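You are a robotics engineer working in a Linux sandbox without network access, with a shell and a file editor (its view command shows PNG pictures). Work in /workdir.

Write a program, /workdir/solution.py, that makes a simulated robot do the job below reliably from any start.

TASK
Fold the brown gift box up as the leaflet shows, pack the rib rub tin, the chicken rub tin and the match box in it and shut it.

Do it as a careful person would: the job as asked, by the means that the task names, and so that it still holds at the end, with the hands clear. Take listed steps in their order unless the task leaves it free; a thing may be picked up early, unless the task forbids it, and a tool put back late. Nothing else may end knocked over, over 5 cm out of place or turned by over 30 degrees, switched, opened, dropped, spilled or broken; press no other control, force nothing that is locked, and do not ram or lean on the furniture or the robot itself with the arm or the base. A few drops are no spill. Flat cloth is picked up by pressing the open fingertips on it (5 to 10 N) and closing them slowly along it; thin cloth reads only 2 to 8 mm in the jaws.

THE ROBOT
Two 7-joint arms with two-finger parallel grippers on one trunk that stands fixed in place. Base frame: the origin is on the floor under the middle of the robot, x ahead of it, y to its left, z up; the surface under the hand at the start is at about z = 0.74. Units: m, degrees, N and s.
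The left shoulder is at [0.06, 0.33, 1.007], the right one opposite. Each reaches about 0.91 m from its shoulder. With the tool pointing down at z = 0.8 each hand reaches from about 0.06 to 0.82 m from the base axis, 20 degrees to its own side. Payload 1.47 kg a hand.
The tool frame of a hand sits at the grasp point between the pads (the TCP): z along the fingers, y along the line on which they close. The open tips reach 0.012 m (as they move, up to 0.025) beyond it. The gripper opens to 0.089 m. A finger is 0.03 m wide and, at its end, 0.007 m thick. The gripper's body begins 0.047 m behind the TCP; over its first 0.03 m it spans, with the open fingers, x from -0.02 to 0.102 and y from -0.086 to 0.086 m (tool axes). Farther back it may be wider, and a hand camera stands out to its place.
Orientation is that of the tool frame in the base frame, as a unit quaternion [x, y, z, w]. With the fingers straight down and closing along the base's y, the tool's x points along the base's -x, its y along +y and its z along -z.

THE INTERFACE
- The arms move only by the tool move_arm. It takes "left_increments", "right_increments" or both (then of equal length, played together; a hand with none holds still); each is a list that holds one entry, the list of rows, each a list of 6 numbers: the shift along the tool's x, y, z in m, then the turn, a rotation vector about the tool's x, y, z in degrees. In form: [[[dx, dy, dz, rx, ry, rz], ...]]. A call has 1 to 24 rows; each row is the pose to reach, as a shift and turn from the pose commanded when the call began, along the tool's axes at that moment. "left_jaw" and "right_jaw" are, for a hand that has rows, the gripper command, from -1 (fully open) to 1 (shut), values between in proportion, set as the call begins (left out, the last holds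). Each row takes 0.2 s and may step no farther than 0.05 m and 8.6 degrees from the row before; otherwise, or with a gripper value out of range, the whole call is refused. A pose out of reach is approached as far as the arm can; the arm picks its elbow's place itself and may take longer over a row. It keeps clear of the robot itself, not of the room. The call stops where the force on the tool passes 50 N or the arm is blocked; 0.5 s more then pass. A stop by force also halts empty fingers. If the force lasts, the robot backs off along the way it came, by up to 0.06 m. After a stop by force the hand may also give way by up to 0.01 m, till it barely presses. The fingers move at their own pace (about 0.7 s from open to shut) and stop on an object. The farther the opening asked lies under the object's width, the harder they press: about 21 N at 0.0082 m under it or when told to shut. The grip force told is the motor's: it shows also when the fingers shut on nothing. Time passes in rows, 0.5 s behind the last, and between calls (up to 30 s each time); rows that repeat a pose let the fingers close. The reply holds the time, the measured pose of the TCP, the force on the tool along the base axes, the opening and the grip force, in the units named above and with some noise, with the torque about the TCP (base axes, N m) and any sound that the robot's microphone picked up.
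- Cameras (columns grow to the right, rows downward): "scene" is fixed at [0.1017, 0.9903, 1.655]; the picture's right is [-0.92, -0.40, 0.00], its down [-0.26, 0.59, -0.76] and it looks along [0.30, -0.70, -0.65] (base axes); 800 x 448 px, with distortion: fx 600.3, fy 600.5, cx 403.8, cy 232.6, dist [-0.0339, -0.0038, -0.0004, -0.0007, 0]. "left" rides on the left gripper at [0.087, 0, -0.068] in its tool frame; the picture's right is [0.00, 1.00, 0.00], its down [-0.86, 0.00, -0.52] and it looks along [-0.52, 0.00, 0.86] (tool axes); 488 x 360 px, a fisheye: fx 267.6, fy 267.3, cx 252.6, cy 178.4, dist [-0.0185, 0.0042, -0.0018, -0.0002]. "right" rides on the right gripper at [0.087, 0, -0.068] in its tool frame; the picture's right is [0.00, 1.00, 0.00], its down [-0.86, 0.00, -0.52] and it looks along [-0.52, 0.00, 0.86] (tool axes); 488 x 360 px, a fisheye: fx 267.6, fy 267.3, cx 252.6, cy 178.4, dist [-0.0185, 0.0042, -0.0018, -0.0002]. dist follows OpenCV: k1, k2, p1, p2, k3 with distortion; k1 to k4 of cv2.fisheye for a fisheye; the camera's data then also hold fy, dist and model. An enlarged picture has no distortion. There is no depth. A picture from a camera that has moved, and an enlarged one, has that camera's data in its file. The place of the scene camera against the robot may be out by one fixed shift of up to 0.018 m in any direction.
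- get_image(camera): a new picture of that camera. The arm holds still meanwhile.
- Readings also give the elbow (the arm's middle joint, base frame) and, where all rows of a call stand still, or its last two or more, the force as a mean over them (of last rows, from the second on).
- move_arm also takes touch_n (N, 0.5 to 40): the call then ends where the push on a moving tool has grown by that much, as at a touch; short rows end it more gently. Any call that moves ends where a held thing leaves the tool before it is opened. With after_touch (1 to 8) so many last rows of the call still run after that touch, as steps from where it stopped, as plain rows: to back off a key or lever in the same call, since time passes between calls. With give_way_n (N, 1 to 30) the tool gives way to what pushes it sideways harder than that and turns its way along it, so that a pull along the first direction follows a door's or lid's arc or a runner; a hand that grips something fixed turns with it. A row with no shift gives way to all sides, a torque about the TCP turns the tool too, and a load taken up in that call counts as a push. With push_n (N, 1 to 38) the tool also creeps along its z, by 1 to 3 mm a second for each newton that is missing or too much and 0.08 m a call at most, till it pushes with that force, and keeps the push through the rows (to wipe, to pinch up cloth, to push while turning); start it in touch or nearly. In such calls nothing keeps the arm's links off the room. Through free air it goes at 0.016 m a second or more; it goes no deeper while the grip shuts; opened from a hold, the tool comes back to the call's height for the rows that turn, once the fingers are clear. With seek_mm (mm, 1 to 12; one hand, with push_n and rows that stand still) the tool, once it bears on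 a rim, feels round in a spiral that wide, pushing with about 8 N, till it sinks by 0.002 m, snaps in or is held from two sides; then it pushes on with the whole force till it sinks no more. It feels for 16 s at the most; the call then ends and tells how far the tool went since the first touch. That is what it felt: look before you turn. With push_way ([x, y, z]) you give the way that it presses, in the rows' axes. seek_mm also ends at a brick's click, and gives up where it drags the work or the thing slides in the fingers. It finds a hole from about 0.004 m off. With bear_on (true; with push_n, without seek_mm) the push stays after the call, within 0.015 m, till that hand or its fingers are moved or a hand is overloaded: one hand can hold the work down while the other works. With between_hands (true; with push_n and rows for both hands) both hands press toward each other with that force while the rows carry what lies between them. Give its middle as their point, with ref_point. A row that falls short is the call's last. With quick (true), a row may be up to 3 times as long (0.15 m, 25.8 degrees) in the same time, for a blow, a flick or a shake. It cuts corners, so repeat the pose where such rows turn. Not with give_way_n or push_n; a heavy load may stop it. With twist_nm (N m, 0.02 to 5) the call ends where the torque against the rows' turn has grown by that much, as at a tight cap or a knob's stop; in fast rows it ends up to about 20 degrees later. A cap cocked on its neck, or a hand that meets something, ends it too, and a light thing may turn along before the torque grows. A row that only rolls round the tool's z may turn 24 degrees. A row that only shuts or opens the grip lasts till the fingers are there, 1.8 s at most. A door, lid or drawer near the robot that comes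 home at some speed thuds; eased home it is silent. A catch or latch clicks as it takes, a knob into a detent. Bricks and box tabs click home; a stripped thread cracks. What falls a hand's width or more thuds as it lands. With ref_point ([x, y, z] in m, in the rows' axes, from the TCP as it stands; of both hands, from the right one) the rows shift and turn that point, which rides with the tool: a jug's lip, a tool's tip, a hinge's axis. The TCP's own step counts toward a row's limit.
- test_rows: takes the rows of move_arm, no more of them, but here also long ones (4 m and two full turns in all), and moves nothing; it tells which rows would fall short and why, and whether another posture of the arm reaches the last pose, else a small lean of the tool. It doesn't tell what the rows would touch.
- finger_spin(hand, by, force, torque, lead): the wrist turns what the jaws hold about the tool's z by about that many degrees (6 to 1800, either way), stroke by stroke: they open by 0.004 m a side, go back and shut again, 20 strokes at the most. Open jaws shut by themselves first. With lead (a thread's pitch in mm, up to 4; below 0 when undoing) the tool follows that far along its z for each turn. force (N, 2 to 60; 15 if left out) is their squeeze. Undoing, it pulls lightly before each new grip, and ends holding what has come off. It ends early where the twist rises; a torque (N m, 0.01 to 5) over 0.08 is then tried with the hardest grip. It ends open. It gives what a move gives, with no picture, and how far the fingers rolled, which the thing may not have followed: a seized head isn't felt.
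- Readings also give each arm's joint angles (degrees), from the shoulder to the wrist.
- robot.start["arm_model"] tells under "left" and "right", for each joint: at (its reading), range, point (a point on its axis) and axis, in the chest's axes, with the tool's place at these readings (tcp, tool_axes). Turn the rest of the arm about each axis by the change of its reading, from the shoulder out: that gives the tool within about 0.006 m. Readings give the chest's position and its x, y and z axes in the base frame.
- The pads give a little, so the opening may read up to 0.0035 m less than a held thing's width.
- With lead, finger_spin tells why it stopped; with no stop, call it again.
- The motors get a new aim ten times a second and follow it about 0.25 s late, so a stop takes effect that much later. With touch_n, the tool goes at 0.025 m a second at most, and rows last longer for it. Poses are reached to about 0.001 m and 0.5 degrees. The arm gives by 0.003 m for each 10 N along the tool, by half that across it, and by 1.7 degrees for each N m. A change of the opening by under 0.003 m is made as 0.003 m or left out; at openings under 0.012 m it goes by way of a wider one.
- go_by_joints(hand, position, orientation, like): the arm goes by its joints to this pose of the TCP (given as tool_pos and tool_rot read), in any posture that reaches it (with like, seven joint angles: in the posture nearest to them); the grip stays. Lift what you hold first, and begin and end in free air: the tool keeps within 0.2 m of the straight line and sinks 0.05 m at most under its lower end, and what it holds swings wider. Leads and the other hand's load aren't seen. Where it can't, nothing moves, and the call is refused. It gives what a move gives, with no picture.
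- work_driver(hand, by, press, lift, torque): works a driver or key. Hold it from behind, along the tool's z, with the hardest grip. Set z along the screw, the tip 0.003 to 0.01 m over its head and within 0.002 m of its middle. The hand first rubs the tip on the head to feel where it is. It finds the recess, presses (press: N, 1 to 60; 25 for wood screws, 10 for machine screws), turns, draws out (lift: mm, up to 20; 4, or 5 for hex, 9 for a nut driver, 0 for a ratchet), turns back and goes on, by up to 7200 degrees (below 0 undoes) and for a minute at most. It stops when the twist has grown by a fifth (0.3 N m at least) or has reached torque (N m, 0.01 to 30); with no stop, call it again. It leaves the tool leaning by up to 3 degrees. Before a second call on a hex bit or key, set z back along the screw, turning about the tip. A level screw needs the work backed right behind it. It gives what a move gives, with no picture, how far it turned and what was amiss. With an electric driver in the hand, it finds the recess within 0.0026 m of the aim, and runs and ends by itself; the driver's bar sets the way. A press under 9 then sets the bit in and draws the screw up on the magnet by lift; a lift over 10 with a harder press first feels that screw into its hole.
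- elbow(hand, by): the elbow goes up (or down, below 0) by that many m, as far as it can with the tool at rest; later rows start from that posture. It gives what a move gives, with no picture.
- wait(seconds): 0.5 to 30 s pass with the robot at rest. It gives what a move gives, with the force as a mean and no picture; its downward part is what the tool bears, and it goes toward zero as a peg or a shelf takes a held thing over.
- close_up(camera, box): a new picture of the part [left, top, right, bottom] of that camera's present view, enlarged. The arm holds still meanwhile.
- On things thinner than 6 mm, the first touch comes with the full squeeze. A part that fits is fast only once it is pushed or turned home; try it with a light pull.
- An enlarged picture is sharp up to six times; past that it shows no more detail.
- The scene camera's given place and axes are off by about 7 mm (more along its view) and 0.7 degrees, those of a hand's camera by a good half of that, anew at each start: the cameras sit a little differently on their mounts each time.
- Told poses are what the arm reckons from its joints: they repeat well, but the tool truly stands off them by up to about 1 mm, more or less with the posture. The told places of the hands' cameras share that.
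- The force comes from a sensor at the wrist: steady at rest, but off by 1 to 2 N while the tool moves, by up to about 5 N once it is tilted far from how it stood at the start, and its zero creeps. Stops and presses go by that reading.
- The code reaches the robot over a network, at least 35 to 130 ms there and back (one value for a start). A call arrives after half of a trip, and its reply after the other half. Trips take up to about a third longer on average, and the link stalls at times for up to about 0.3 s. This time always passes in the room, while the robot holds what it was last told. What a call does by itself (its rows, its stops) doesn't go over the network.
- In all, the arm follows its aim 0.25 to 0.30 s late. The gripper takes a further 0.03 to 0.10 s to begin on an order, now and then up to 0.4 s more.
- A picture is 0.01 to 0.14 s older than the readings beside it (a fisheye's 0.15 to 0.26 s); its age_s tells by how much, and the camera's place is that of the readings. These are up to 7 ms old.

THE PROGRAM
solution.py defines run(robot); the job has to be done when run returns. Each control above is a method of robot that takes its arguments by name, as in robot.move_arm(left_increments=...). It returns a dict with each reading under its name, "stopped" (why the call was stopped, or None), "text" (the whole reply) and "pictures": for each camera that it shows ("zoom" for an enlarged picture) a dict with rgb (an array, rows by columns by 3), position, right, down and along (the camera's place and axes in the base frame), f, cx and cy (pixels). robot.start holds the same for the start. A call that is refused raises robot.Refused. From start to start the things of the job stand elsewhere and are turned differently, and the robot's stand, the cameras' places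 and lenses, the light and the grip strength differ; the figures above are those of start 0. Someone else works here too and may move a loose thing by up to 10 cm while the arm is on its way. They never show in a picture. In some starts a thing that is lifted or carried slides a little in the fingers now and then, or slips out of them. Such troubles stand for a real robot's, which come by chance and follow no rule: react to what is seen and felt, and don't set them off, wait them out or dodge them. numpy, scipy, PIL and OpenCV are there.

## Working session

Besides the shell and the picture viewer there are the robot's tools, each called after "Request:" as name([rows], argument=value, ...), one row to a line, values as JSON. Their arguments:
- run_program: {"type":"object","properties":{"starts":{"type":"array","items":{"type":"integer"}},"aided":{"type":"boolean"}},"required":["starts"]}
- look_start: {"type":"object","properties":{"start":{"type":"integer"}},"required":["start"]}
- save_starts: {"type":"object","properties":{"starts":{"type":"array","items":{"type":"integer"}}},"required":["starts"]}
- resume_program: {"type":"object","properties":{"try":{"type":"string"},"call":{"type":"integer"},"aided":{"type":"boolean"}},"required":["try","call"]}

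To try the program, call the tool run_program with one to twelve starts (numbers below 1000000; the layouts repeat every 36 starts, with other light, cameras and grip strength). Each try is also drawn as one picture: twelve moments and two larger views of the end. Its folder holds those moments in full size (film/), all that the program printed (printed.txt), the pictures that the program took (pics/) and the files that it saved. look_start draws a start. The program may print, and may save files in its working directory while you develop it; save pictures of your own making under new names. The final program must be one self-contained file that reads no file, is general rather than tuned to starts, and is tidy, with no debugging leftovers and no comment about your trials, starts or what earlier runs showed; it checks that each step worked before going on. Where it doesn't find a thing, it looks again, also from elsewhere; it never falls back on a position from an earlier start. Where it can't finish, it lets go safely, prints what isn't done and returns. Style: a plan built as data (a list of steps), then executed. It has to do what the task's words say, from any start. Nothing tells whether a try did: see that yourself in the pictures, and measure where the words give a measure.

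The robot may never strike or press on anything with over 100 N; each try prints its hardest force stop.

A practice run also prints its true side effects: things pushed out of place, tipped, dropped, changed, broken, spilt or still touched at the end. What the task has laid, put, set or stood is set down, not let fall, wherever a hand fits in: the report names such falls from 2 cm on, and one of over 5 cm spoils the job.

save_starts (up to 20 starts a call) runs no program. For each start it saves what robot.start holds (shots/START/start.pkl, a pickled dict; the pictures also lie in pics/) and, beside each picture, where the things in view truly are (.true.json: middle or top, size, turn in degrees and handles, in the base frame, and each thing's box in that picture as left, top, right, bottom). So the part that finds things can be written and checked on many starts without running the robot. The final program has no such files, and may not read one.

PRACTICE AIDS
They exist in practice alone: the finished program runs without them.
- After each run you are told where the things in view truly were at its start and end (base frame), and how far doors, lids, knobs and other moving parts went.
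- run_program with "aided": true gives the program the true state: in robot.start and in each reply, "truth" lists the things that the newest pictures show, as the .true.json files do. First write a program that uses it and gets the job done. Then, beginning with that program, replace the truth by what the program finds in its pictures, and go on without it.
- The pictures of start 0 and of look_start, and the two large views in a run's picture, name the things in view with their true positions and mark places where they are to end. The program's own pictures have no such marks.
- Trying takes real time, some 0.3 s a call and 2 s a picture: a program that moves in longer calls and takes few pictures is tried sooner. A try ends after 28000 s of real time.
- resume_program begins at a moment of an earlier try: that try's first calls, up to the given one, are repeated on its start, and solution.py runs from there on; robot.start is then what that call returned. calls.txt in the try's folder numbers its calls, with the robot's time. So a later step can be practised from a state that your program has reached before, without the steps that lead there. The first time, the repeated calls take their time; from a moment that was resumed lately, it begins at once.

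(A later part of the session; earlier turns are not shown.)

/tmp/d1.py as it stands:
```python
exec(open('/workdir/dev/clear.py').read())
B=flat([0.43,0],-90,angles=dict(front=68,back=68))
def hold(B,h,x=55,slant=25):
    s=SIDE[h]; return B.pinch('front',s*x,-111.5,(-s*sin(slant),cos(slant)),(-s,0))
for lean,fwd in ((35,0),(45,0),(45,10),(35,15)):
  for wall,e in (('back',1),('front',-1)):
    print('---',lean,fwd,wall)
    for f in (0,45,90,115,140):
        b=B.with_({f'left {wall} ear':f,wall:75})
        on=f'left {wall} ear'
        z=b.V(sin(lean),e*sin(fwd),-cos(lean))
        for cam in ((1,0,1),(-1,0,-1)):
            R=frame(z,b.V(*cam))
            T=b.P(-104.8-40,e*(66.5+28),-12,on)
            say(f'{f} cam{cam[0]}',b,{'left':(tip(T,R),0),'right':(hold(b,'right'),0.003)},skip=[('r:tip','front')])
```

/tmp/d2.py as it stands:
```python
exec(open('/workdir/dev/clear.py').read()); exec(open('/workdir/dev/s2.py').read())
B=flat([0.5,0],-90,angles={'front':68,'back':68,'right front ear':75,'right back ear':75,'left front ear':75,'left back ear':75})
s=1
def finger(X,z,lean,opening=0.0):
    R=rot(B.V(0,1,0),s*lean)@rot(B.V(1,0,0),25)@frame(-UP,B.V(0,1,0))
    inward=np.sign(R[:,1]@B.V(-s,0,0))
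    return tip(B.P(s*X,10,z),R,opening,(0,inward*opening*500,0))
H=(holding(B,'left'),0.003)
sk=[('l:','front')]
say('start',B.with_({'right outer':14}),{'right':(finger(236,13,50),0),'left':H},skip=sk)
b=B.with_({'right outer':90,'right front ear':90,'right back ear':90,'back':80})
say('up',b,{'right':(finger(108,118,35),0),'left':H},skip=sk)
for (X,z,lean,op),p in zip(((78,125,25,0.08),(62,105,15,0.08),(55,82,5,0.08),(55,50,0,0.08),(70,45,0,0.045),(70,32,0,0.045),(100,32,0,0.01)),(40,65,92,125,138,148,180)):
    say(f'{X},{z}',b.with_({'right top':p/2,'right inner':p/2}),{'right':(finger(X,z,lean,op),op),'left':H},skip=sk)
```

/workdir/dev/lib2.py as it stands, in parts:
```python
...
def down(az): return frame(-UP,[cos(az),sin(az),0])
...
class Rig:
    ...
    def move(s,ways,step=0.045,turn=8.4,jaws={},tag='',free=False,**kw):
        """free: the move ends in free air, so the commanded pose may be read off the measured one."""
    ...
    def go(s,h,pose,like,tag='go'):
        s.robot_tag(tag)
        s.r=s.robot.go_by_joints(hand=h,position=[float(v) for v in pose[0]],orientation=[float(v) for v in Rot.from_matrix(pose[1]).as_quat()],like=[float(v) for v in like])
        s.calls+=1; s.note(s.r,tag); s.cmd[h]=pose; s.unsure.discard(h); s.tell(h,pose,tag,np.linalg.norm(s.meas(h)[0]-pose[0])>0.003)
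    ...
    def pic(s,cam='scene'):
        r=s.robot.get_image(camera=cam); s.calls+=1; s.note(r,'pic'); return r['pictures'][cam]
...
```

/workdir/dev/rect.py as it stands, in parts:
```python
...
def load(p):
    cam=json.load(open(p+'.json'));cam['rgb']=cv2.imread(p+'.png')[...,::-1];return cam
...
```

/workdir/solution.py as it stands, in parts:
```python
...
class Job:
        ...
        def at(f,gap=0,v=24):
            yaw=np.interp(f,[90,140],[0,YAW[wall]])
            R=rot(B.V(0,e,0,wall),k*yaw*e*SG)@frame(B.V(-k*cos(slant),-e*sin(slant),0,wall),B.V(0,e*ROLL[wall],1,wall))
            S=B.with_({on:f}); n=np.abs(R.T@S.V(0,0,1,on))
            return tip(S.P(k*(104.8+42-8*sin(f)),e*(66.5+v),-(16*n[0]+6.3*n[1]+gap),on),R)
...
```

View /tmp/a.png

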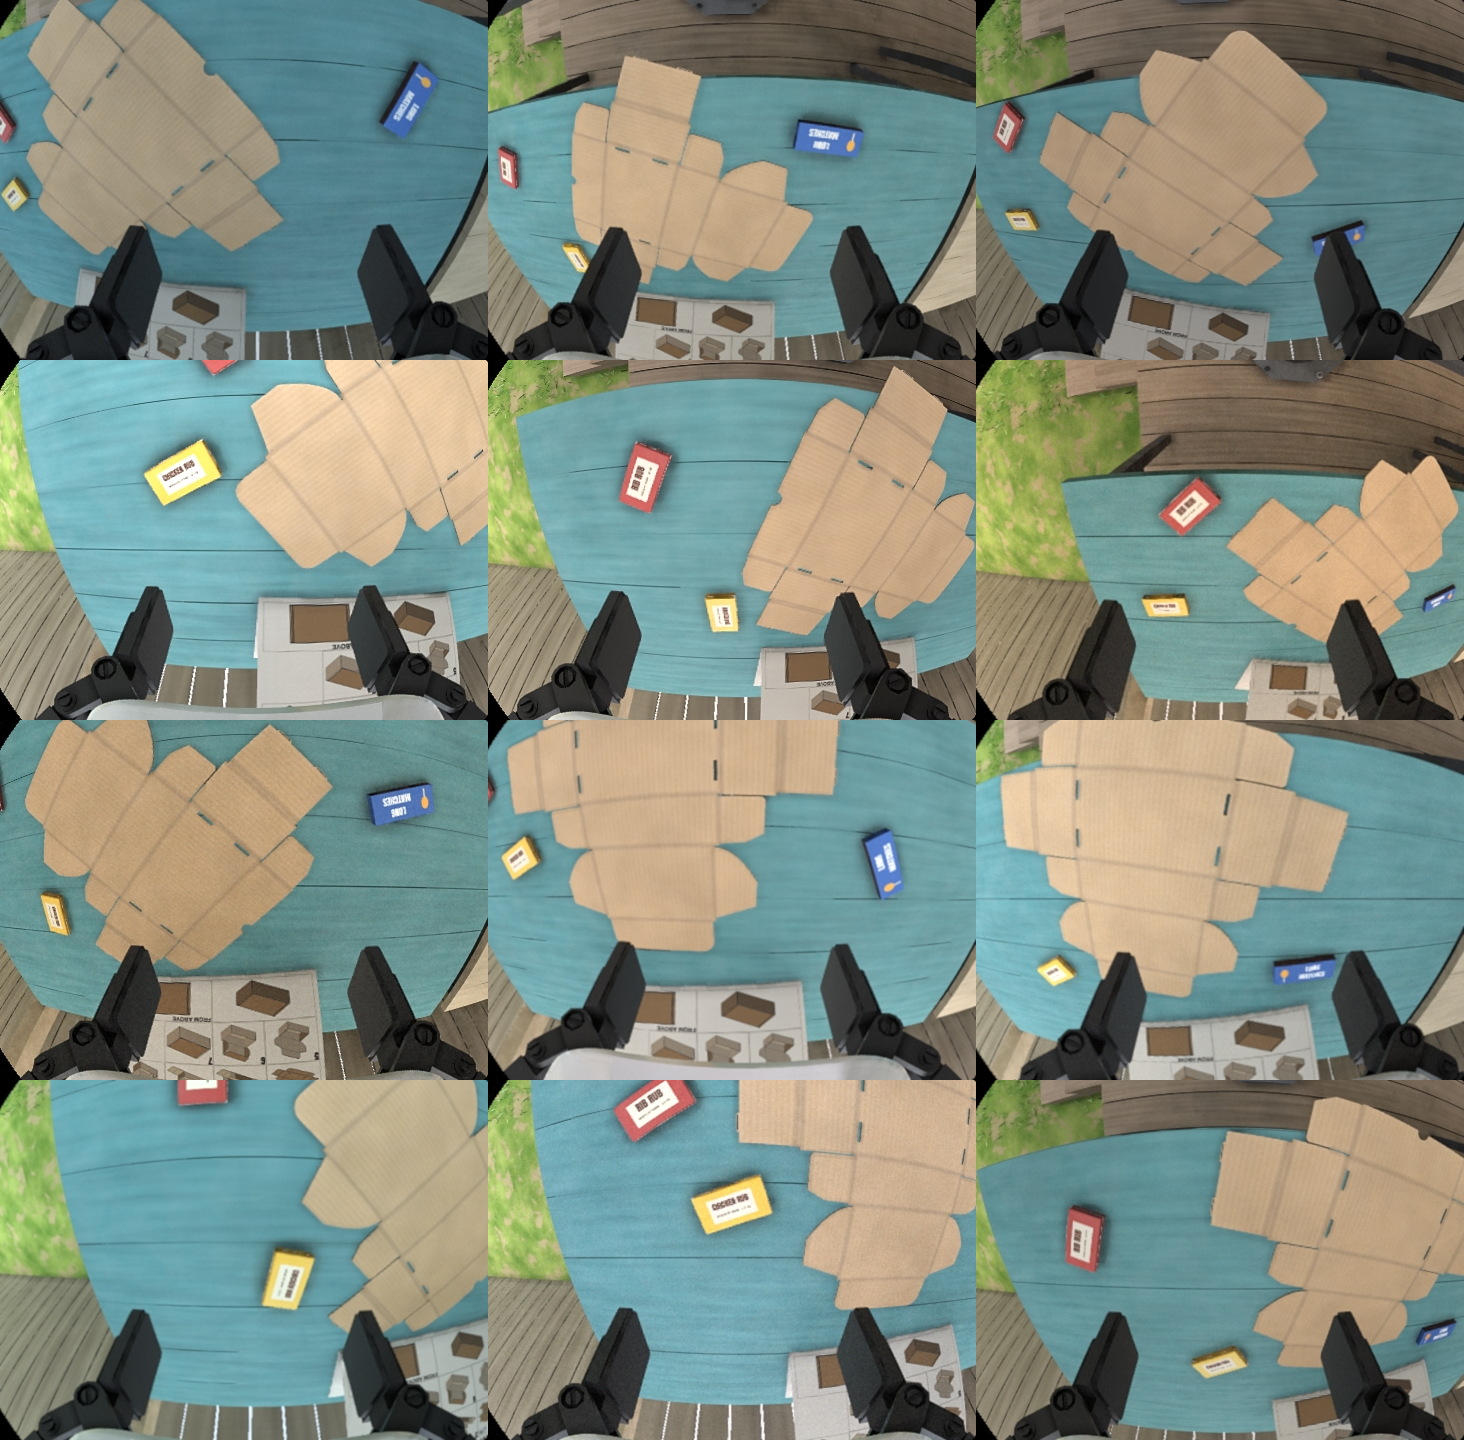

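```bash
cd /workdir; python3 - <<'E'
import pickle,numpy as np
np.set_printoptions(precision=3,suppress=True,linewidth=200)
D=[pickle.load(open(f'shots/{n}/start.pkl','rb')) for n in range(36)]
for k in ('left_tool_pos','right_tool_pos','left_joint angles','right_joint angles','chest position','left_tool_rot','right_tool_rot'):
    A=np.array([d[k] for d in D]); print(k,A.min(0),A.max(0))
for k in ('f','cx','cy'):
    A=np.array([d['pictures'][c][k] for d in D for c in('left','right')]); print(k,A.min(),A.max())
print({d['pictures'][c]['rgb'].shape for d in D for c in('left','right')})
E
cat dev/arm.py; cat dev/clear.py; cat dev/d2.py; cat dev/d1.py
```

```text
left_tool_pos [ 0.374 -0.004  0.977] [0.563 0.337 1.082]
right_tool_pos [ 0.37  -0.415  0.979] [ 0.59  -0.07   1.083]
left_joint angles [ -61.6  -46.   -93.9   89.4  -38.4   64.3 -157.7] [125.6  15.1  53.1 129.3  17.5  93.9 164.1]
right_joint angles [ -77.8  -47.6  -68.4   94.4  -38.3   66.7 -156.3] [ 94.7  38.1  94.  127.4  26.8  93.2 157.3]
chest position [-0.    -0.     1.007] [0.    0.    1.007]
left_tool_rot [-0.001  1.    -0.001 -0.001] [0.003 1.    0.001 0.002]
right_tool_rot [-0.003  1.    -0.001 -0.002] [0.002 1.    0.001 0.002]
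f 267.6 267.6
cx 252.6 252.6
cy 178.4 178.4
{(360, 488, 3)}
import pickle
_M=pickle.load(open('/workdir/shots/12/start.pkl','rb'))['arm_model']
CHEST=np.array([0,0,1.007])
def fk(h,q,full=False):
    m=_M[h]; R=np.eye(3); t=np.zeros(3); ax=[]; pt=[]
    for a,p,d in zip(m['axis'],m['point'],np.array(q)-m['at']):
        a=np.array(a); p=np.array(p); ax.append(R@a); pt.append(R@p+t+CHEST)
        Q=rot(a,d); t=t+R@(p-Q@p); R=R@Q
    pose=(R@np.array(m['tcp'])+t+CHEST,R@np.array(m['tool_axes']).T)
    return (pose,np.array(ax),np.array(pt)) if full else pose
LO,HI=np.array(_M['left']['range']).T
def jac(h,q):
    (p,R),ax,pt=fk(h,q,True); return (p,R),np.vstack([np.cross(ax,p-pt).T,ax.T])
def track(h,q,pose,pull=None,k=0.0,its=6):
    q=np.array(q,float)
    for i in range(its):
        (p,R),J=jac(h,q); e=np.r_[pose[0]-p,Rot.from_matrix(pose[1]@R.T).as_rotvec()]
        Jp=J.T@np.linalg.inv(J@J.T+1e-6*np.eye(6)); d=np.degrees(Jp@e)
        if pull is not None and (i==0 or its>6): d+=(np.eye(7)-Jp@J)@(k*(pull-q))
        q+=d*min(1,15/max(np.abs(d).max(),1e-9))
    return q
def nearest(h,pose,like):
    q=track(h,like,pose,np.array(like,float),0.3,60); q=track(h,q,pose)
    return q
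exec(open('/workdir/dev/lib1.py').read()); exec(open('/workdir/dev/model.py').read())
def _samples(poly,d=5):
    poly=np.array(poly,float); pts=[]
    for a,b in zip(poly,np.roll(poly,-1,0)):
        n=int(np.linalg.norm(b-a)/2.5)+1; pts+=[a+(b-a)*t for t in np.arange(n)/n]
    c=poly.astype(np.float32)
    pts+=[(x,y) for x in np.arange(poly[:,0].min(),poly[:,0].max(),d) for y in np.arange(poly[:,1].min(),poly[:,1].max(),d) if cv2.pointPolygonTest(c,(float(x),float(y)),False)>0]
    p=np.array(pts); return np.c_[p,np.full(len(p),1.4)]/1000
SAMP={n:_samples(v[3]) for n,v in PANELS.items()}
def parts(o):
    o=o*1000; zt=tipz(o/1000)*1000; L=[]
    for s,nm in ((1,'+'),(-1,'-')):
        L.append(('tip'+nm,'b',(0,s*(o/2+3.15),zt-21),(16,3.15,21)))
        L.append(('tip'+nm,'b',(0,s*(o/2+9.3),zt-26),(8.5,3,18)))
        L.append(('link','c',(0,s*(o/2+8),zt-44),(0,s*(o/2+26),zt-61),7.5))
        L.append(('link','c',(0,s*(o/2+28),zt-63),(0,s*(o/2+31),zt-80),9))
        L.append(('link','c',(0,s*(o/2+31),zt-80),(0,s*35,-91),9))
        for x in (-9,9): L.append(('link','c',(x,s*(o/2+11),zt-46),(x,s*20,-76),6))
    L+=[('body','b',(0,0,-56),(22,30,9)),('body','b',(0,0,-80),(30,45,15)),('body','b',(0,0,-122),(37,52,28)),('block','b',(-48,0,-125),(12,25,25)),
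        ('cam','c',(90,0,-76),(90,0,-76),24),('cam','c',(37,0,-130),(87,0,-78),7),('wrist','c',(0,0,-190),(0,0,-250),47)]
    return L
def sdf(part,q):
    if part[1]=='b':
        d=np.abs(q-part[2])-part[3]; return np.linalg.norm(np.maximum(d,0),axis=1)+np.minimum(d.max(1),0)
    a,b=np.array(part[2],float),np.array(part[3],float); ab=b-a; t=np.clip((q-a)@ab/max(ab@ab,1e-9),0,1)
    return np.linalg.norm(q-a-t[:,None]*ab,axis=1)-part[4]
_S=np.array([v for v in np.ndindex(3,3,3)],float)-1
def skin(o):
    out=[]
    for p in parts(o):
        if p[1]=='b': out.append((p[0],np.array(p[2])+_S*p[3]))
        else:
            u=_S[np.abs(_S).sum(1)>0]; u=u/np.linalg.norm(u,axis=1)[:,None]
            out.append((p[0],np.vstack([np.array(p[2])+(np.array(p[3])-p[2])*t+u*p[4] for t in (0,.5,1)])))
    return out
def clear(B,hands,show=12):
    """hands: {name:(pose,opening)} -> sorted list of (mm, what)"""
    res={}
    W={n:(lambda R,c:SAMP[n]@R.T+c)(*B.frame(n)) for n in PANELS} if B else {}
    def put(k,d): res[k]=min(res.get(k,1e9),d)
    for h,((p,R),o) in hands.items():
        for n,w in W.items():
            q=(w-p)@R*1000
            if np.linalg.norm(q-[0,0,-100],axis=1).min()>230: continue
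            for part in parts(o): put((h[0]+':'+part[0],n),sdf(part,q).min()-1.4)
        for nm,q in skin(o):
            w=q/1000@R.T+p; put((h[0]+':'+nm,'table'),(w[:,2].min()-0.74)*1000)
            for h2,((p2,R2),o2) in hands.items():
                if h2>h:
                    for part in parts(o2): put((h[0]+':'+nm,h2[0]+':'+part[0]),sdf(part,(w-p2)@R2*1000).min())
    return sorted((d,k) for k,d in res.items() if d<show)
def say(tag,B,hands,show=12,skip=()):
    print(tag,'; '.join(f'{a}~{b} {d:.0f}' for d,(a,b) in clear(B,hands,show) if not any(s[0] in a and s[1] in b for s in skip)))
import sys,json
for f in ('lib2','model','j2','j3','t1','dry'): exec(open(f'/workdir/dev/{f}.py').read())
L=[json.loads(l) for l in open(sys.argv[1])]; r0=L[int(sys.argv[2])]['r']
r=Dry({h:np.array(r0[h+'_joint angles']) for h in HANDS}); r.o={h:r0[h+'_opening'] for h in HANDS}; r.start=r.reply()
_i=Job.__init__
def init(s,robot): _i(s,robot); robot.job=s
Job.__init__=init
run(r); best(r.runs,sys.argv[3:])
import sys
for f in ('lib2','model','j2','dry'): exec(open(f'/workdir/dev/{f}.py').read())
edge=float(sys.argv[1]); r=Dry(); j=Job(r); r.job=j; j.edge=edge; j.work=min(0.55,edge+0.31); j.B=flat([edge+0.18,0],-94)
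part1(j); j.raise_side('right'); j.roll_side('right')
best(r.runs,sys.argv[2:])
```

```bash
cd /workdir; cat > dev/t2.py <<'E'
def run(robot):
    g=Rig(robot); at=lambda h,az:(np.array([0.47,-SIDE[h]*0.2,1.08]),down(az))
    g.move({h:[at(h,180)] for h in HANDS},tag='out',free=True)
    for h in HANDS: g.go(h,at(h,180),(0,-20,0,110,0,70,-150))
    for i in range(4):
        if i: g.move({h:[at(h,180-SIDE[h]*(90*(i-1)+a)) for a in (22.5,45,67.5,90)] for h in HANDS},turn=23,tag='roll')
        for h in HANDS: g.pic(h); print(h,np.round(g.r[h+'_joint angles']))
E
cat dev/lib2.py dev/model.py dev/t2.py > solution.py
```

```text
(no output)
```

Request:
run_program(starts=[0,2,3,10,18,19,23,28,29,30,33,34], aided=true)

```text
start 0: the program ran to its end; ended at 11 s after 14 calls; force stops 0; side effects: none; picture: runs/033_start0/film.png
truly, at the start (base frame, m): brown gift box middle [0.483, -0.002, 0.741], turned -140.0 degrees; rib rub tin middle [0.418, -0.337, 0.748], turned 33.0 degrees; brown gift box inside top [0.486, -0.005, 0.743], turned -140.0 degrees; chicken rub tin middle [0.598, -0.381, 0.748], turned 115.0 degrees; match box middle [0.425, 0.39, 0.748], turned -25.0 degrees; brown gift box right lid wing middle [0.518, -0.239, 0.741], turned to 0.0 degrees (shut 90.0, open 0.0); brown gift box tuck flap middle [0.676, -0.234, 0.741], turned to -0.0 degrees (shut 90.0, open 0.0); brown gift box lid middle [0.614, -0.159, 0.741], turned to 0.0 degrees (shut 90.0, open 0.0); brown gift box front wall middle [0.417, 0.077, 0.741], turned to 0.0 degrees (shut 90.0, open 0.0); brown gift box left front ear middle [0.522, 0.163, 0.741], turned to -0.0 degrees (shut 90.0, open 0.0); brown gift box right back ear middle [0.444,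 -0.166, 0.741], turned to 0.0 degrees (shut 90.0, open 0.0); brown gift box back wall middle [0.549, -0.081, 0.741], turned to -0.0 degrees (shut 90.0, open 0.0); brown gift box left outer wall middle [0.595, 0.091, 0.741], turned to 0.0 degrees (shut 90.0, open 0.0); brown gift box left wall top middle [0.625, 0.116, 0.741], turned to 0.0 degrees (shut 90.0, open 0.0); brown gift box left lid wing middle [0.71, -0.08, 0.741], turned to 0.0 degrees (shut 90.0, open 0.0); brown gift box right front ear middle [0.314, -0.01, 0.741], turned to -0.0 degrees (shut 90.0, open 0.0)
truly, at the end (base frame, m): brown gift box middle [0.483, -0.002, 0.741], turned -140.0 degrees; rib rub tin middle [0.418, -0.337, 0.748], turned 33.0 degrees; brown gift box inside top [0.486, -0.005, 0.743], turned -140.0 degrees; chicken rub tin middle [0.598, -0.381, 0.748], turned 115.0 degrees; match box middle [0.425, 0.39, 0.748], turned -25.0 degrees; brown gift box right back ear middle [0.444, -0.166, 0.741], turned to 0.0 degrees (shut 90.0, open 0.0); brown gift box left front ear middle [0.522, 0.163, 0.741], turned to -0.0 degrees (shut 90.0, open 0.0); brown gift box right lid wing middle [0.518, -0.239, 0.741], turned to 0.0 degrees (shut 90.0, open 0.0); brown gift box front wall middle [0.417, 0.077, 0.741], turned to 0.0 degrees (shut 90.0, open 0.0); brown gift box back wall middle [0.549, -0.081, 0.741], turned to -0.0 degrees (shut 90.0, open 0.0); brown gift box right outer wall middle [0.372, -0.094, 0.741], turned to 0.0 degrees (shut 90.0, open 0.0); brown gift box lid middle [0.614, -0.159, 0.741], turned to 0.0 degrees (shut 90.0, open 0.0); brown gift box right wall top middle [0.341, -0.12, 0.741], turned to 0.0 degrees (shut 90.0, open 0.0); brown gift box left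 outer wall middle [0.595, 0.091, 0.741], turned to 0.0 degrees (shut 90.0, open 0.0); brown gift box right inner wall middle [0.311, -0.145, 0.741], turned to 0.0 degrees (shut 90.0, open 0.0); brown gift box left wall top middle [0.625, 0.116, 0.741], turned to 0.0 degrees (shut 90.0, open 0.0)
truly, parts that move: brown gift box right lid wing turns from 90 (shut) to 0 (open) degrees: 0 at the start, 0 to 0 on the way, 0 at the end; brown gift box tuck flap turns from 90 (shut) to 0 (open) degrees: -0 at the start, -0 to -0 on the way, -0 at the end; brown gift box lid turns from 90 (shut) to 0 (open) degrees: 0 at the start, 0 to 0 on the way, 0 at the end; brown gift box front wall turns from 90 (shut) to 0 (open) degrees: 0 at the start, 0 to 0 on the way, 0 at the end; brown gift box left front ear turns from 90 (shut) to 0 (open) degrees: -0 at the start, -0 to -0 on the way, -0 at the end; brown gift box right back ear turns from 90 (shut) to 0 (open) degrees: 0 at the start, 0 to 0 on the way, 0 at the end; brown gift box back wall turns from 90 (shut) to 0 (open) degrees: -0 at the start, -0 to -0 on the way, -0 at the end; brown gift box left outer wall turns from 90 (shut) to 0 (open) degrees: 0 at the start, 0 to 0 on the way, 0 at the end
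left [  12.  -10.    5.  109.    1.   81. -163.]
right [  10.  -10.    7.  109.    1.   81. -164.]
left [  6. -10.  11. 108.   2.  81. -74.]
right [  4. -10.  12. 108.   2.  81. -74.]
left [ -0. -10.  16. 108.   3.  81.  16.]
right [ -2. -10.  18. 109.   3.  81.  15.]
left [ -7. -10.  22. 109.   4.  81. 104.]
right [ -8. -10.  23. 109.   4.  81. 104.]

start 2: the program ran to its end; ended at 11 s after 14 calls; force stops 0; side effects: none; picture: runs/033_start2/film.png
truly, at the start (base frame, m): brown gift box middle [0.535, -0.001, 0.741], turned -152.0 degrees; rib rub tin middle [0.447, -0.421, 0.748], turned 140.0 degrees; brown gift box inside top [0.537, -0.004, 0.743], turned -152.0 degrees; chicken rub tin middle [0.661, -0.411, 0.748], turned 159.0 degrees; match box middle [0.428, 0.262, 0.748], turned 93.0 degrees; brown gift box front wall middle [0.488, 0.09, 0.741], turned to 0.0 degrees (shut 90.0, open 0.0); brown gift box right lid wing middle [0.521, -0.24, 0.741], turned to 0.0 degrees (shut 90.0, open 0.0); brown gift box right front ear middle [0.369, 0.027, 0.741], turned to -0.0 degrees (shut 90.0, open 0.0); brown gift box right back ear middle [0.463, -0.153, 0.741], turned to 0.0 degrees (shut 90.0, open 0.0); brown gift box left front ear middle [0.608, 0.152, 0.741], turned to -0.0 degrees (shut 90.0, open 0.0); brown gift box right outer wall middle [0.407, -0.068, 0.741], turned to 0.0 degrees (shut 90.0, open 0.0); brown gift box left outer wall middle [0.664, 0.067, 0.741], turned to 0.0 degrees (shut 90.0, open 0.0); brown gift box right inner wall middle [0.337, -0.105, 0.741], turned to 0.0 degrees (shut 90.0, open 0.0); brown gift box back wall middle [0.583, -0.092, 0.741], turned to -0.0 degrees (shut 90.0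, open 0.0); brown gift box right wall top middle [0.372, -0.087, 0.741], turned to 0.0 degrees (shut 90.0, open 0.0); brown gift box left wall top middle [0.699, 0.086, 0.741], turned to 0.0 degrees (shut 90.0, open 0.0)
truly, at the end (base frame, m): brown gift box middle [0.535, -0.001, 0.741], turned -152.0 degrees; rib rub tin middle [0.447, -0.421, 0.748], turned 140.0 degrees; brown gift box inside top [0.537, -0.004, 0.743], turned -152.0 degrees; chicken rub tin middle [0.661, -0.411, 0.748], turned 159.0 degrees; match box middle [0.428, 0.262, 0.748], turned 93.0 degrees; brown gift box right back ear middle [0.463, -0.153, 0.741], turned to 0.0 degrees (shut 90.0, open 0.0); brown gift box right lid wing middle [0.521, -0.24, 0.741], turned to 0.0 degrees (shut 90.0, open 0.0); brown gift box front wall middle [0.488, 0.09, 0.741], turned to 0.0 degrees (shut 90.0, open 0.0); brown gift box left front ear middle [0.608, 0.152, 0.741], turned to -0.0 degrees (shut 90.0, open 0.0); brown gift box right outer wall middle [0.407, -0.068, 0.741], turned to 0.0 degrees (shut 90.0, open 0.0); brown gift box right wall top middle [0.372, -0.087, 0.741], turned to 0.0 degrees (shut 90.0, open 0.0); brown gift box back wall middle [0.583, -0.092, 0.741], turned to -0.0 degrees (shut 90.0, open 0.0); brown gift box lid middle [0.631, -0.181, 0.741], turned to 0.0 degrees (shut 90.0, open 0.0); brown gift box right inner wall middle [0.337, -0.105, 0.741], turned to 0.0 degrees (shut 90.0, open 0.0); brown gift box right front ear middle [0.369, 0.027, 0.741], turned to -0.0 degrees (shut 90.0, open 0.0); brown gift box tuck flap middle [0.676, -0.268, 0.741], turned to -0.0 degrees (shut 90.0, open 0.0)
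truly, parts that move: brown gift box front wall turns from 90 (shut) to 0 (open) degrees: 0 at the start, 0 to 0 on the way, 0 at the end; brown gift box right lid wing turns from 90 (shut) to 0 (open) degrees: 0 at the start, 0 to 0 on the way, 0 at the end; brown gift box right front ear turns from 90 (shut) to 0 (open) degrees: -0 at the start, -0 to -0 on the way, -0 at the end; brown gift box right back ear turns from 90 (shut) to 0 (open) degrees: 0 at the start, 0 to 0 on the way, 0 at the end; brown gift box left front ear turns from 90 (shut) to 0 (open) degrees: -0 at the start, -0 to -0 on the way, -0 at the end; brown gift box right outer wall turns from 90 (shut) to 0 (open) degrees: 0 at the start, 0 to 0 on the way, 0 at the end; brown gift box left outer wall turns from 90 (shut) to 0 (open) degrees: 0 at the start, 0 to 0 on the way, 0 at the end; brown gift box right inner wall turns from 90 (shut) to 0 (open) degrees: 0 at the start, 0 to 0 on the way, 0 at the end
left [   7.  -10.   10.  108.    2.   81. -164.]
right [  12.  -10.    5.  109.    1.   81. -163.]
left [  1. -10.  15. 108.   2.  81. -74.]
right [  6. -10.  10. 108.   2.  81. -74.]
left [ -5. -10.  20. 108.   4.  81.  14.]
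right [  0. -10.  16. 108.   3.  81.  16.]
left [-12. -11.  26. 109.   5.  81. 103.]
right [ -6. -10.  22. 109.   4.  81. 104.]

start 3: the program ran to its end; ended at 12 s after 14 calls; force stops 0; side effects: none; picture: runs/033_start3/film.png
truly, at the start (base frame, m): brown gift box middle [0.422, -0.059, 0.741], turned -87.0 degrees; rib rub tin middle [0.383, -0.409, 0.748], turned -69.0 degrees; brown gift box inside top [0.426, -0.059, 0.743], turned -87.0 degrees; chicken rub tin middle [0.543, -0.552, 0.748], turned 22.0 degrees; match box middle [0.578, 0.212, 0.748], turned -114.0 degrees; brown gift box back wall middle [0.525, -0.054, 0.741], turned to -0.0 degrees (shut 90.0, open 0.0); brown gift box left back ear middle [0.517, 0.081, 0.741], turned to 0.0 degrees (shut 90.0, open 0.0); brown gift box left outer wall middle [0.415, 0.086, 0.741], turned to 0.0 degrees (shut 90.0, open 0.0); brown gift box lid middle [0.627, -0.048, 0.741], turned to -0.0 degrees (shut 90.0, open 0.0); brown gift box left lid wing middle [0.621, 0.076, 0.741], turned to 0.0 degrees (shut 90.0, open 0.0); brown gift box left wall top middle [0.413, 0.126, 0.741], turned to 0.0 degrees (shut 90.0, open 0.0); brown gift box right inner wall middle [0.434, -0.283, 0.741], turned to 0.0 degrees (shut 90.0, open 0.0); brown gift box right wall top middle [0.432, -0.244, 0.741], turned to 0.0 degrees (shut 90.0, open 0.0); brown gift box right back ear middle [0.531, -0.189, 0.741], turned to 0.0 degrees (shut 90.0, open 0.0); brown gift box front wall middle [0.32, -0.064, 0.741], turned to 0.0 degrees (shut 90.0, open 0.0); brown gift box left inner wall middle [0.411, 0.165, 0.741], turned to 0.0 degrees (shut 90.0, open 0.0)
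truly, at the end (base frame, m): brown gift box middle [0.422, -0.059, 0.741], turned -87.0 degrees; rib rub tin middle [0.383, -0.409, 0.748], turned -69.0 degrees; brown gift box inside top [0.426, -0.059, 0.743], turned -87.0 degrees; chicken rub tin middle [0.543, -0.552, 0.748], turned 22.0 degrees; match box middle [0.578, 0.212, 0.748], turned -114.0 degrees; brown gift box right outer wall middle [0.43, -0.204, 0.741], turned to -0.0 degrees (shut 90.0, open 0.0); brown gift box right wall top middle [0.432, -0.244, 0.741], turned to 0.0 degrees (shut 90.0, open 0.0); brown gift box right back ear middle [0.531, -0.189, 0.741], turned to 0.0 degrees (shut 90.0, open 0.0); brown gift box left inner wall middle [0.411, 0.165, 0.741], turned to 0.0 degrees (shut 90.0, open 0.0); brown gift box right inner wall middle [0.434, -0.283, 0.741], turned to 0.0 degrees (shut 90.0, open 0.0); brown gift box left wall top middle [0.413, 0.126, 0.741], turned to 0.0 degrees (shut 90.0, open 0.0); brown gift box left outer wall middle [0.415, 0.086, 0.741], turned to 0.0 degrees (shut 90.0, open 0.0); brown gift box left back ear middle [0.517, 0.081, 0.741], turned to 0.0 degrees (shut 90.0, open 0.0); brown gift box right front ear middle [0.328, -0.199, 0.741], turned to -0.0 degrees (shut 90.0, open 0.0); brown gift box back wall middle [0.525, -0.054, 0.741], turned to -0.0 degrees (shut 90.0, open 0.0); brown gift box right lid wing middle [0.634, -0.173, 0.741], turned to 0.0 degrees (shut 90.0, open 0.0)
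truly, parts that move: brown gift box back wall turns from 90 (shut) to 0 (open) degrees: -0 at the start, -0 to -0 on the way, -0 at the end; brown gift box left back ear turns from 90 (shut) to 0 (open) degrees: 0 at the start, 0 to 0 on the way, 0 at the end; brown gift box left outer wall turns from 90 (shut) to 0 (open) degrees: 0 at the start, 0 to 0 on the way, 0 at the end; brown gift box lid turns from 90 (shut) to 0 (open) degrees: -0 at the start, -0 to -0 on the way, -0 at the end; brown gift box left lid wing turns from 90 (shut) to 0 (open) degrees: 0 at the start, 0 to 0 on the way, 0 at the end; brown gift box left wall top turns from 90 (shut) to 0 (open) degrees: 0 at the start, 0 to 0 on the way, 0 at the end; brown gift box right inner wall turns from 90 (shut) to 0 (open) degrees: 0 at the start, 0 to 0 on the way, 0 at the end; brown gift box right wall top turns from 90 (shut) to 0 (open) degrees: 0 at the start, 0 to 0 on the way, 0 at the end
left [   8.  -10.    9.  109.    2.   81. -164.]
right [  12.   -9.    5.  108.    1.   81. -163.]
left [  2. -10.  14. 108.   2.  81. -74.]
right [  6.  -9.  10. 108.   2.  81. -74.]
left [ -4. -10.  19. 108.   4.  81.  15.]
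right [  0. -10.  16. 108.   2.  81.  16.]
left [-11. -11.  25. 109.   5.  81. 104.]
right [ -6. -10.  22. 108.   4.  81. 105.]

start 10: the program ran to its end; ended at 15 s after 14 calls; force stops 0; side effects: none; picture: runs/033_start10/film.png
truly, at the start (base frame, m): brown gift box middle [0.588, -0.16, 0.741], turned -21.0 degrees; rib rub tin middle [0.502, -0.477, 0.748], turned 155.0 degrees; brown gift box inside top [0.589, -0.156, 0.743], turned -21.0 degrees; chicken rub tin middle [0.77, -0.372, 0.748], turned 4.0 degrees; match box middle [0.463, 0.185, 0.748], turned -96.0 degrees; brown gift box front wall middle [0.551, -0.256, 0.741], turned to 0.0 degrees (shut 90.0, open 0.0); brown gift box left front ear middle [0.425, -0.207, 0.741], turned to -0.0 degrees (shut 90.0, open 0.0); brown gift box left back ear middle [0.497, -0.017, 0.741], turned to 0.0 degrees (shut 90.0, open 0.0); brown gift box left inner wall middle [0.378, -0.081, 0.741], turned to 0.0 degrees (shut 90.0, open 0.0); brown gift box left wall top middle [0.414, -0.095, 0.741], turned to 0.0 degrees (shut 90.0, open 0.0); brown gift box right front ear middle [0.678, -0.302, 0.741], turned to -0.0 degrees (shut 90.0, open 0.0); brown gift box left lid wing middle [0.543, 0.076, 0.741], turned to 0.0 degrees (shut 90.0, open 0.0); brown gift box left outer wall middle [0.452, -0.109, 0.741], turned to -0.0 degrees (shut 90.0, open 0.0); brown gift box right outer wall middle [0.723, -0.211, 0.741], turned to 0.0 degrees (shut 90.0, open 0.0); brown gift box back wall middle [0.624, -0.063, 0.741], turned to -0.0 degrees (shut 90.0, open 0.0); brown gift box lid middle [0.659, 0.032, 0.741], turned to 0.0 degrees (shut 90.0, open 0.0)
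truly, at the end (base frame, m): brown gift box middle [0.588, -0.16, 0.741], turned -21.0 degrees; rib rub tin middle [0.502, -0.477, 0.748], turned 155.0 degrees; brown gift box inside top [0.589, -0.156, 0.743], turned -21.0 degrees; chicken rub tin middle [0.77, -0.372, 0.748], turned 4.0 degrees; match box middle [0.463, 0.185, 0.748], turned -96.0 degrees; brown gift box left front ear middle [0.425, -0.207, 0.741], turned to -0.0 degrees (shut 90.0, open 0.0); brown gift box left outer wall middle [0.452, -0.109, 0.741], turned to -0.0 degrees (shut 90.0, open 0.0); brown gift box front wall middle [0.551, -0.256, 0.741], turned to 0.0 degrees (shut 90.0, open 0.0); brown gift box left wall top middle [0.414, -0.095, 0.741], turned to 0.0 degrees (shut 90.0, open 0.0); brown gift box left lid wing middle [0.543, 0.076, 0.741], turned to 0.0 degrees (shut 90.0, open 0.0); brown gift box left inner wall middle [0.378, -0.081, 0.741], turned to 0.0 degrees (shut 90.0, open 0.0); brown gift box left back ear middle [0.497, -0.017, 0.741], turned to 0.0 degrees (shut 90.0, open 0.0); brown gift box back wall middle [0.624, -0.063, 0.741], turned to -0.0 degrees (shut 90.0, open 0.0); brown gift box right front ear middle [0.678, -0.302, 0.741], turned to -0.0 degrees (shut 90.0, open 0.0); brown gift box tuck flap middle [0.694, 0.123, 0.741], turned to -0.0 degrees (shut 90.0, open 0.0); brown gift box right outer wall middle [0.723, -0.211, 0.741], turned to 0.0 degrees (shut 90.0, open 0.0)
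truly, parts that move: brown gift box front wall turns from 90 (shut) to 0 (open) degrees: 0 at the start, 0 to 0 on the way, 0 at the end; brown gift box left front ear turns from 90 (shut) to 0 (open) degrees: -0 at the start, -0 to -0 on the way, -0 at the end; brown gift box left back ear turns from 90 (shut) to 0 (open) degrees: 0 at the start, 0 to 0 on the way, 0 at the end; brown gift box left inner wall turns from 90 (shut) to 0 (open) degrees: 0 at the start, 0 to 0 on the way, 0 at the end; brown gift box left wall top turns from 90 (shut) to 0 (open) degrees: 0 at the start, 0 to 0 on the way, 0 at the end; brown gift box right front ear turns from 90 (shut) to 0 (open) degrees: -0 at the start, -0 to -0 on the way, -0 at the end; brown gift box left lid wing turns from 90 (shut) to 0 (open) degrees: 0 at the start, 0 to 0 on the way, 0 at the end; brown gift box left outer wall turns from 90 (shut) to 0 (open) degrees: -0 at the start, -0 to -0 on the way, -0 at the end
left [  11.  -10.    6.  108.    1.   81. -163.]
right [   6.   -9.   10.  108.    2.   81. -164.]
left [  5. -10.  11. 108.   2.  81. -74.]
right [  1. -10.  15. 108.   3.  81. -74.]
left [ -1. -10.  17. 108.   3.  81.  15.]
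right [ -5. -10.  20. 108.   4.  81.  15.]
left [ -7. -10.  22. 109.   4.  81. 104.]
right [-12. -10.  26. 108.   5.  81. 104.]

start 18: the program ran to its end; ended at 9 s after 14 calls; force stops 0; side effects: none; picture: runs/033_start18/film.png
truly, at the start (base frame, m): brown gift box middle [0.654, -0.082, 0.741], turned 56.0 degrees; rib rub tin middle [0.54, -0.448, 0.748], turned -176.0 degrees; brown gift box inside top [0.65, -0.079, 0.743], turned 56.0 degrees; chicken rub tin middle [0.798, -0.337, 0.748], turned -154.0 degrees; match box middle [0.562, 0.278, 0.748], turned 104.0 degrees; brown gift box tuck flap middle [0.402, 0.086, 0.741], turned to -0.0 degrees (shut 90.0, open 0.0); brown gift box right lid wing middle [0.552, 0.136, 0.741], turned to 0.0 degrees (shut 90.0, open 0.0); brown gift box lid middle [0.484, 0.032, 0.741], turned to 0.0 degrees (shut 90.0, open 0.0); brown gift box left back ear middle [0.494, -0.138, 0.741], turned to 0.0 degrees (shut 90.0, open 0.0); brown gift box left inner wall middle [0.53, -0.268, 0.741], turned to 0.0 degrees (shut 90.0, open 0.0); brown gift box left wall top middle [0.551, -0.236, 0.741], turned to 0.0 degrees (shut 90.0, open 0.0); brown gift box back wall middle [0.568, -0.025, 0.741], turned to -0.0 degrees (shut 90.0, open 0.0); brown gift box left lid wing middle [0.414, -0.072, 0.741], turned to 0.0 degrees (shut 90.0, open 0.0); brown gift box right back ear middle [0.644, 0.087, 0.741], turned to 0.0 degrees (shut 90.0, open 0.0); brown gift box left outer wall middle [0.573, -0.202, 0.741], turned to 0.0 degrees (shut 90.0, open 0.0); brown gift box left front ear middle [0.664, -0.25, 0.741], turned to -0.0 degrees (shut 90.0, open 0.0)
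truly, at the end (base frame, m): brown gift box middle [0.654, -0.082, 0.741], turned 56.0 degrees; rib rub tin middle [0.54, -0.448, 0.748], turned -176.0 degrees; brown gift box inside top [0.65, -0.079, 0.743], turned 56.0 degrees; chicken rub tin middle [0.798, -0.337, 0.748], turned -154.0 degrees; match box middle [0.562, 0.278, 0.748], turned 104.0 degrees; brown gift box left back ear middle [0.494, -0.138, 0.741], turned to 0.0 degrees (shut 90.0, open 0.0); brown gift box left wall top middle [0.551, -0.236, 0.741], turned to 0.0 degrees (shut 90.0, open 0.0); brown gift box left inner wall middle [0.53, -0.268, 0.741], turned to 0.0 degrees (shut 90.0, open 0.0); brown gift box right lid wing middle [0.552, 0.136, 0.741], turned to 0.0 degrees (shut 90.0, open 0.0); brown gift box left outer wall middle [0.573, -0.202, 0.741], turned to 0.0 degrees (shut 90.0, open 0.0); brown gift box tuck flap middle [0.402, 0.086, 0.741], turned to -0.0 degrees (shut 90.0, open 0.0); brown gift box left lid wing middle [0.414, -0.072, 0.741], turned to 0.0 degrees (shut 90.0, open 0.0); brown gift box lid middle [0.484, 0.032, 0.741], turned to 0.0 degrees (shut 90.0, open 0.0); brown gift box left front ear middle [0.664, -0.25, 0.741], turned to -0.0 degrees (shut 90.0, open 0.0); brown gift box back wall middle [0.568, -0.025, 0.741], turned to -0.0 degrees (shut 90.0, open 0.0); brown gift box right back ear middle [0.644, 0.087, 0.741], turned to 0.0 degrees (shut 90.0, open 0.0)
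truly, parts that move: brown gift box tuck flap turns from 90 (shut) to 0 (open) degrees: -0 at the start, -0 to -0 on the way, -0 at the end; brown gift box right lid wing turns from 90 (shut) to 0 (open) degrees: 0 at the start, 0 to 0 on the way, 0 at the end; brown gift box lid turns from 90 (shut) to 0 (open) degrees: 0 at the start, 0 to 0 on the way, 0 at the end; brown gift box left back ear turns from 90 (shut) to 0 (open) degrees: 0 at the start, 0 to 0 on the way, 0 at the end; brown gift box left inner wall turns from 90 (shut) to 0 (open) degrees: 0 at the start, 0 to 0 on the way, 0 at the end; brown gift box left wall top turns from 90 (shut) to 0 (open) degrees: 0 at the start, 0 to 0 on the way, 0 at the end; brown gift box back wall turns from 90 (shut) to 0 (open) degrees: -0 at the start, -0 to -0 on the way, -0 at the end; brown gift box left lid wing turns from 90 (shut) to 0 (open) degrees: 0 at the start, 0 to 0 on the way, 0 at the end
left [  11.  -10.    6.  109.    1.   81. -163.]
right [  14.  -10.    3.  109.    0.   80. -163.]
left [  5. -10.  11. 108.   2.  81. -74.]
right [  8. -10.   9. 109.   1.  81. -74.]
left [ -1. -10.  16. 108.   3.  81.  16.]
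right [  2. -10.  14. 108.   2.  81.  16.]
left [ -7. -10.  22. 109.   4.  81. 104.]
right [ -5. -10.  20. 109.   4.  81. 105.]

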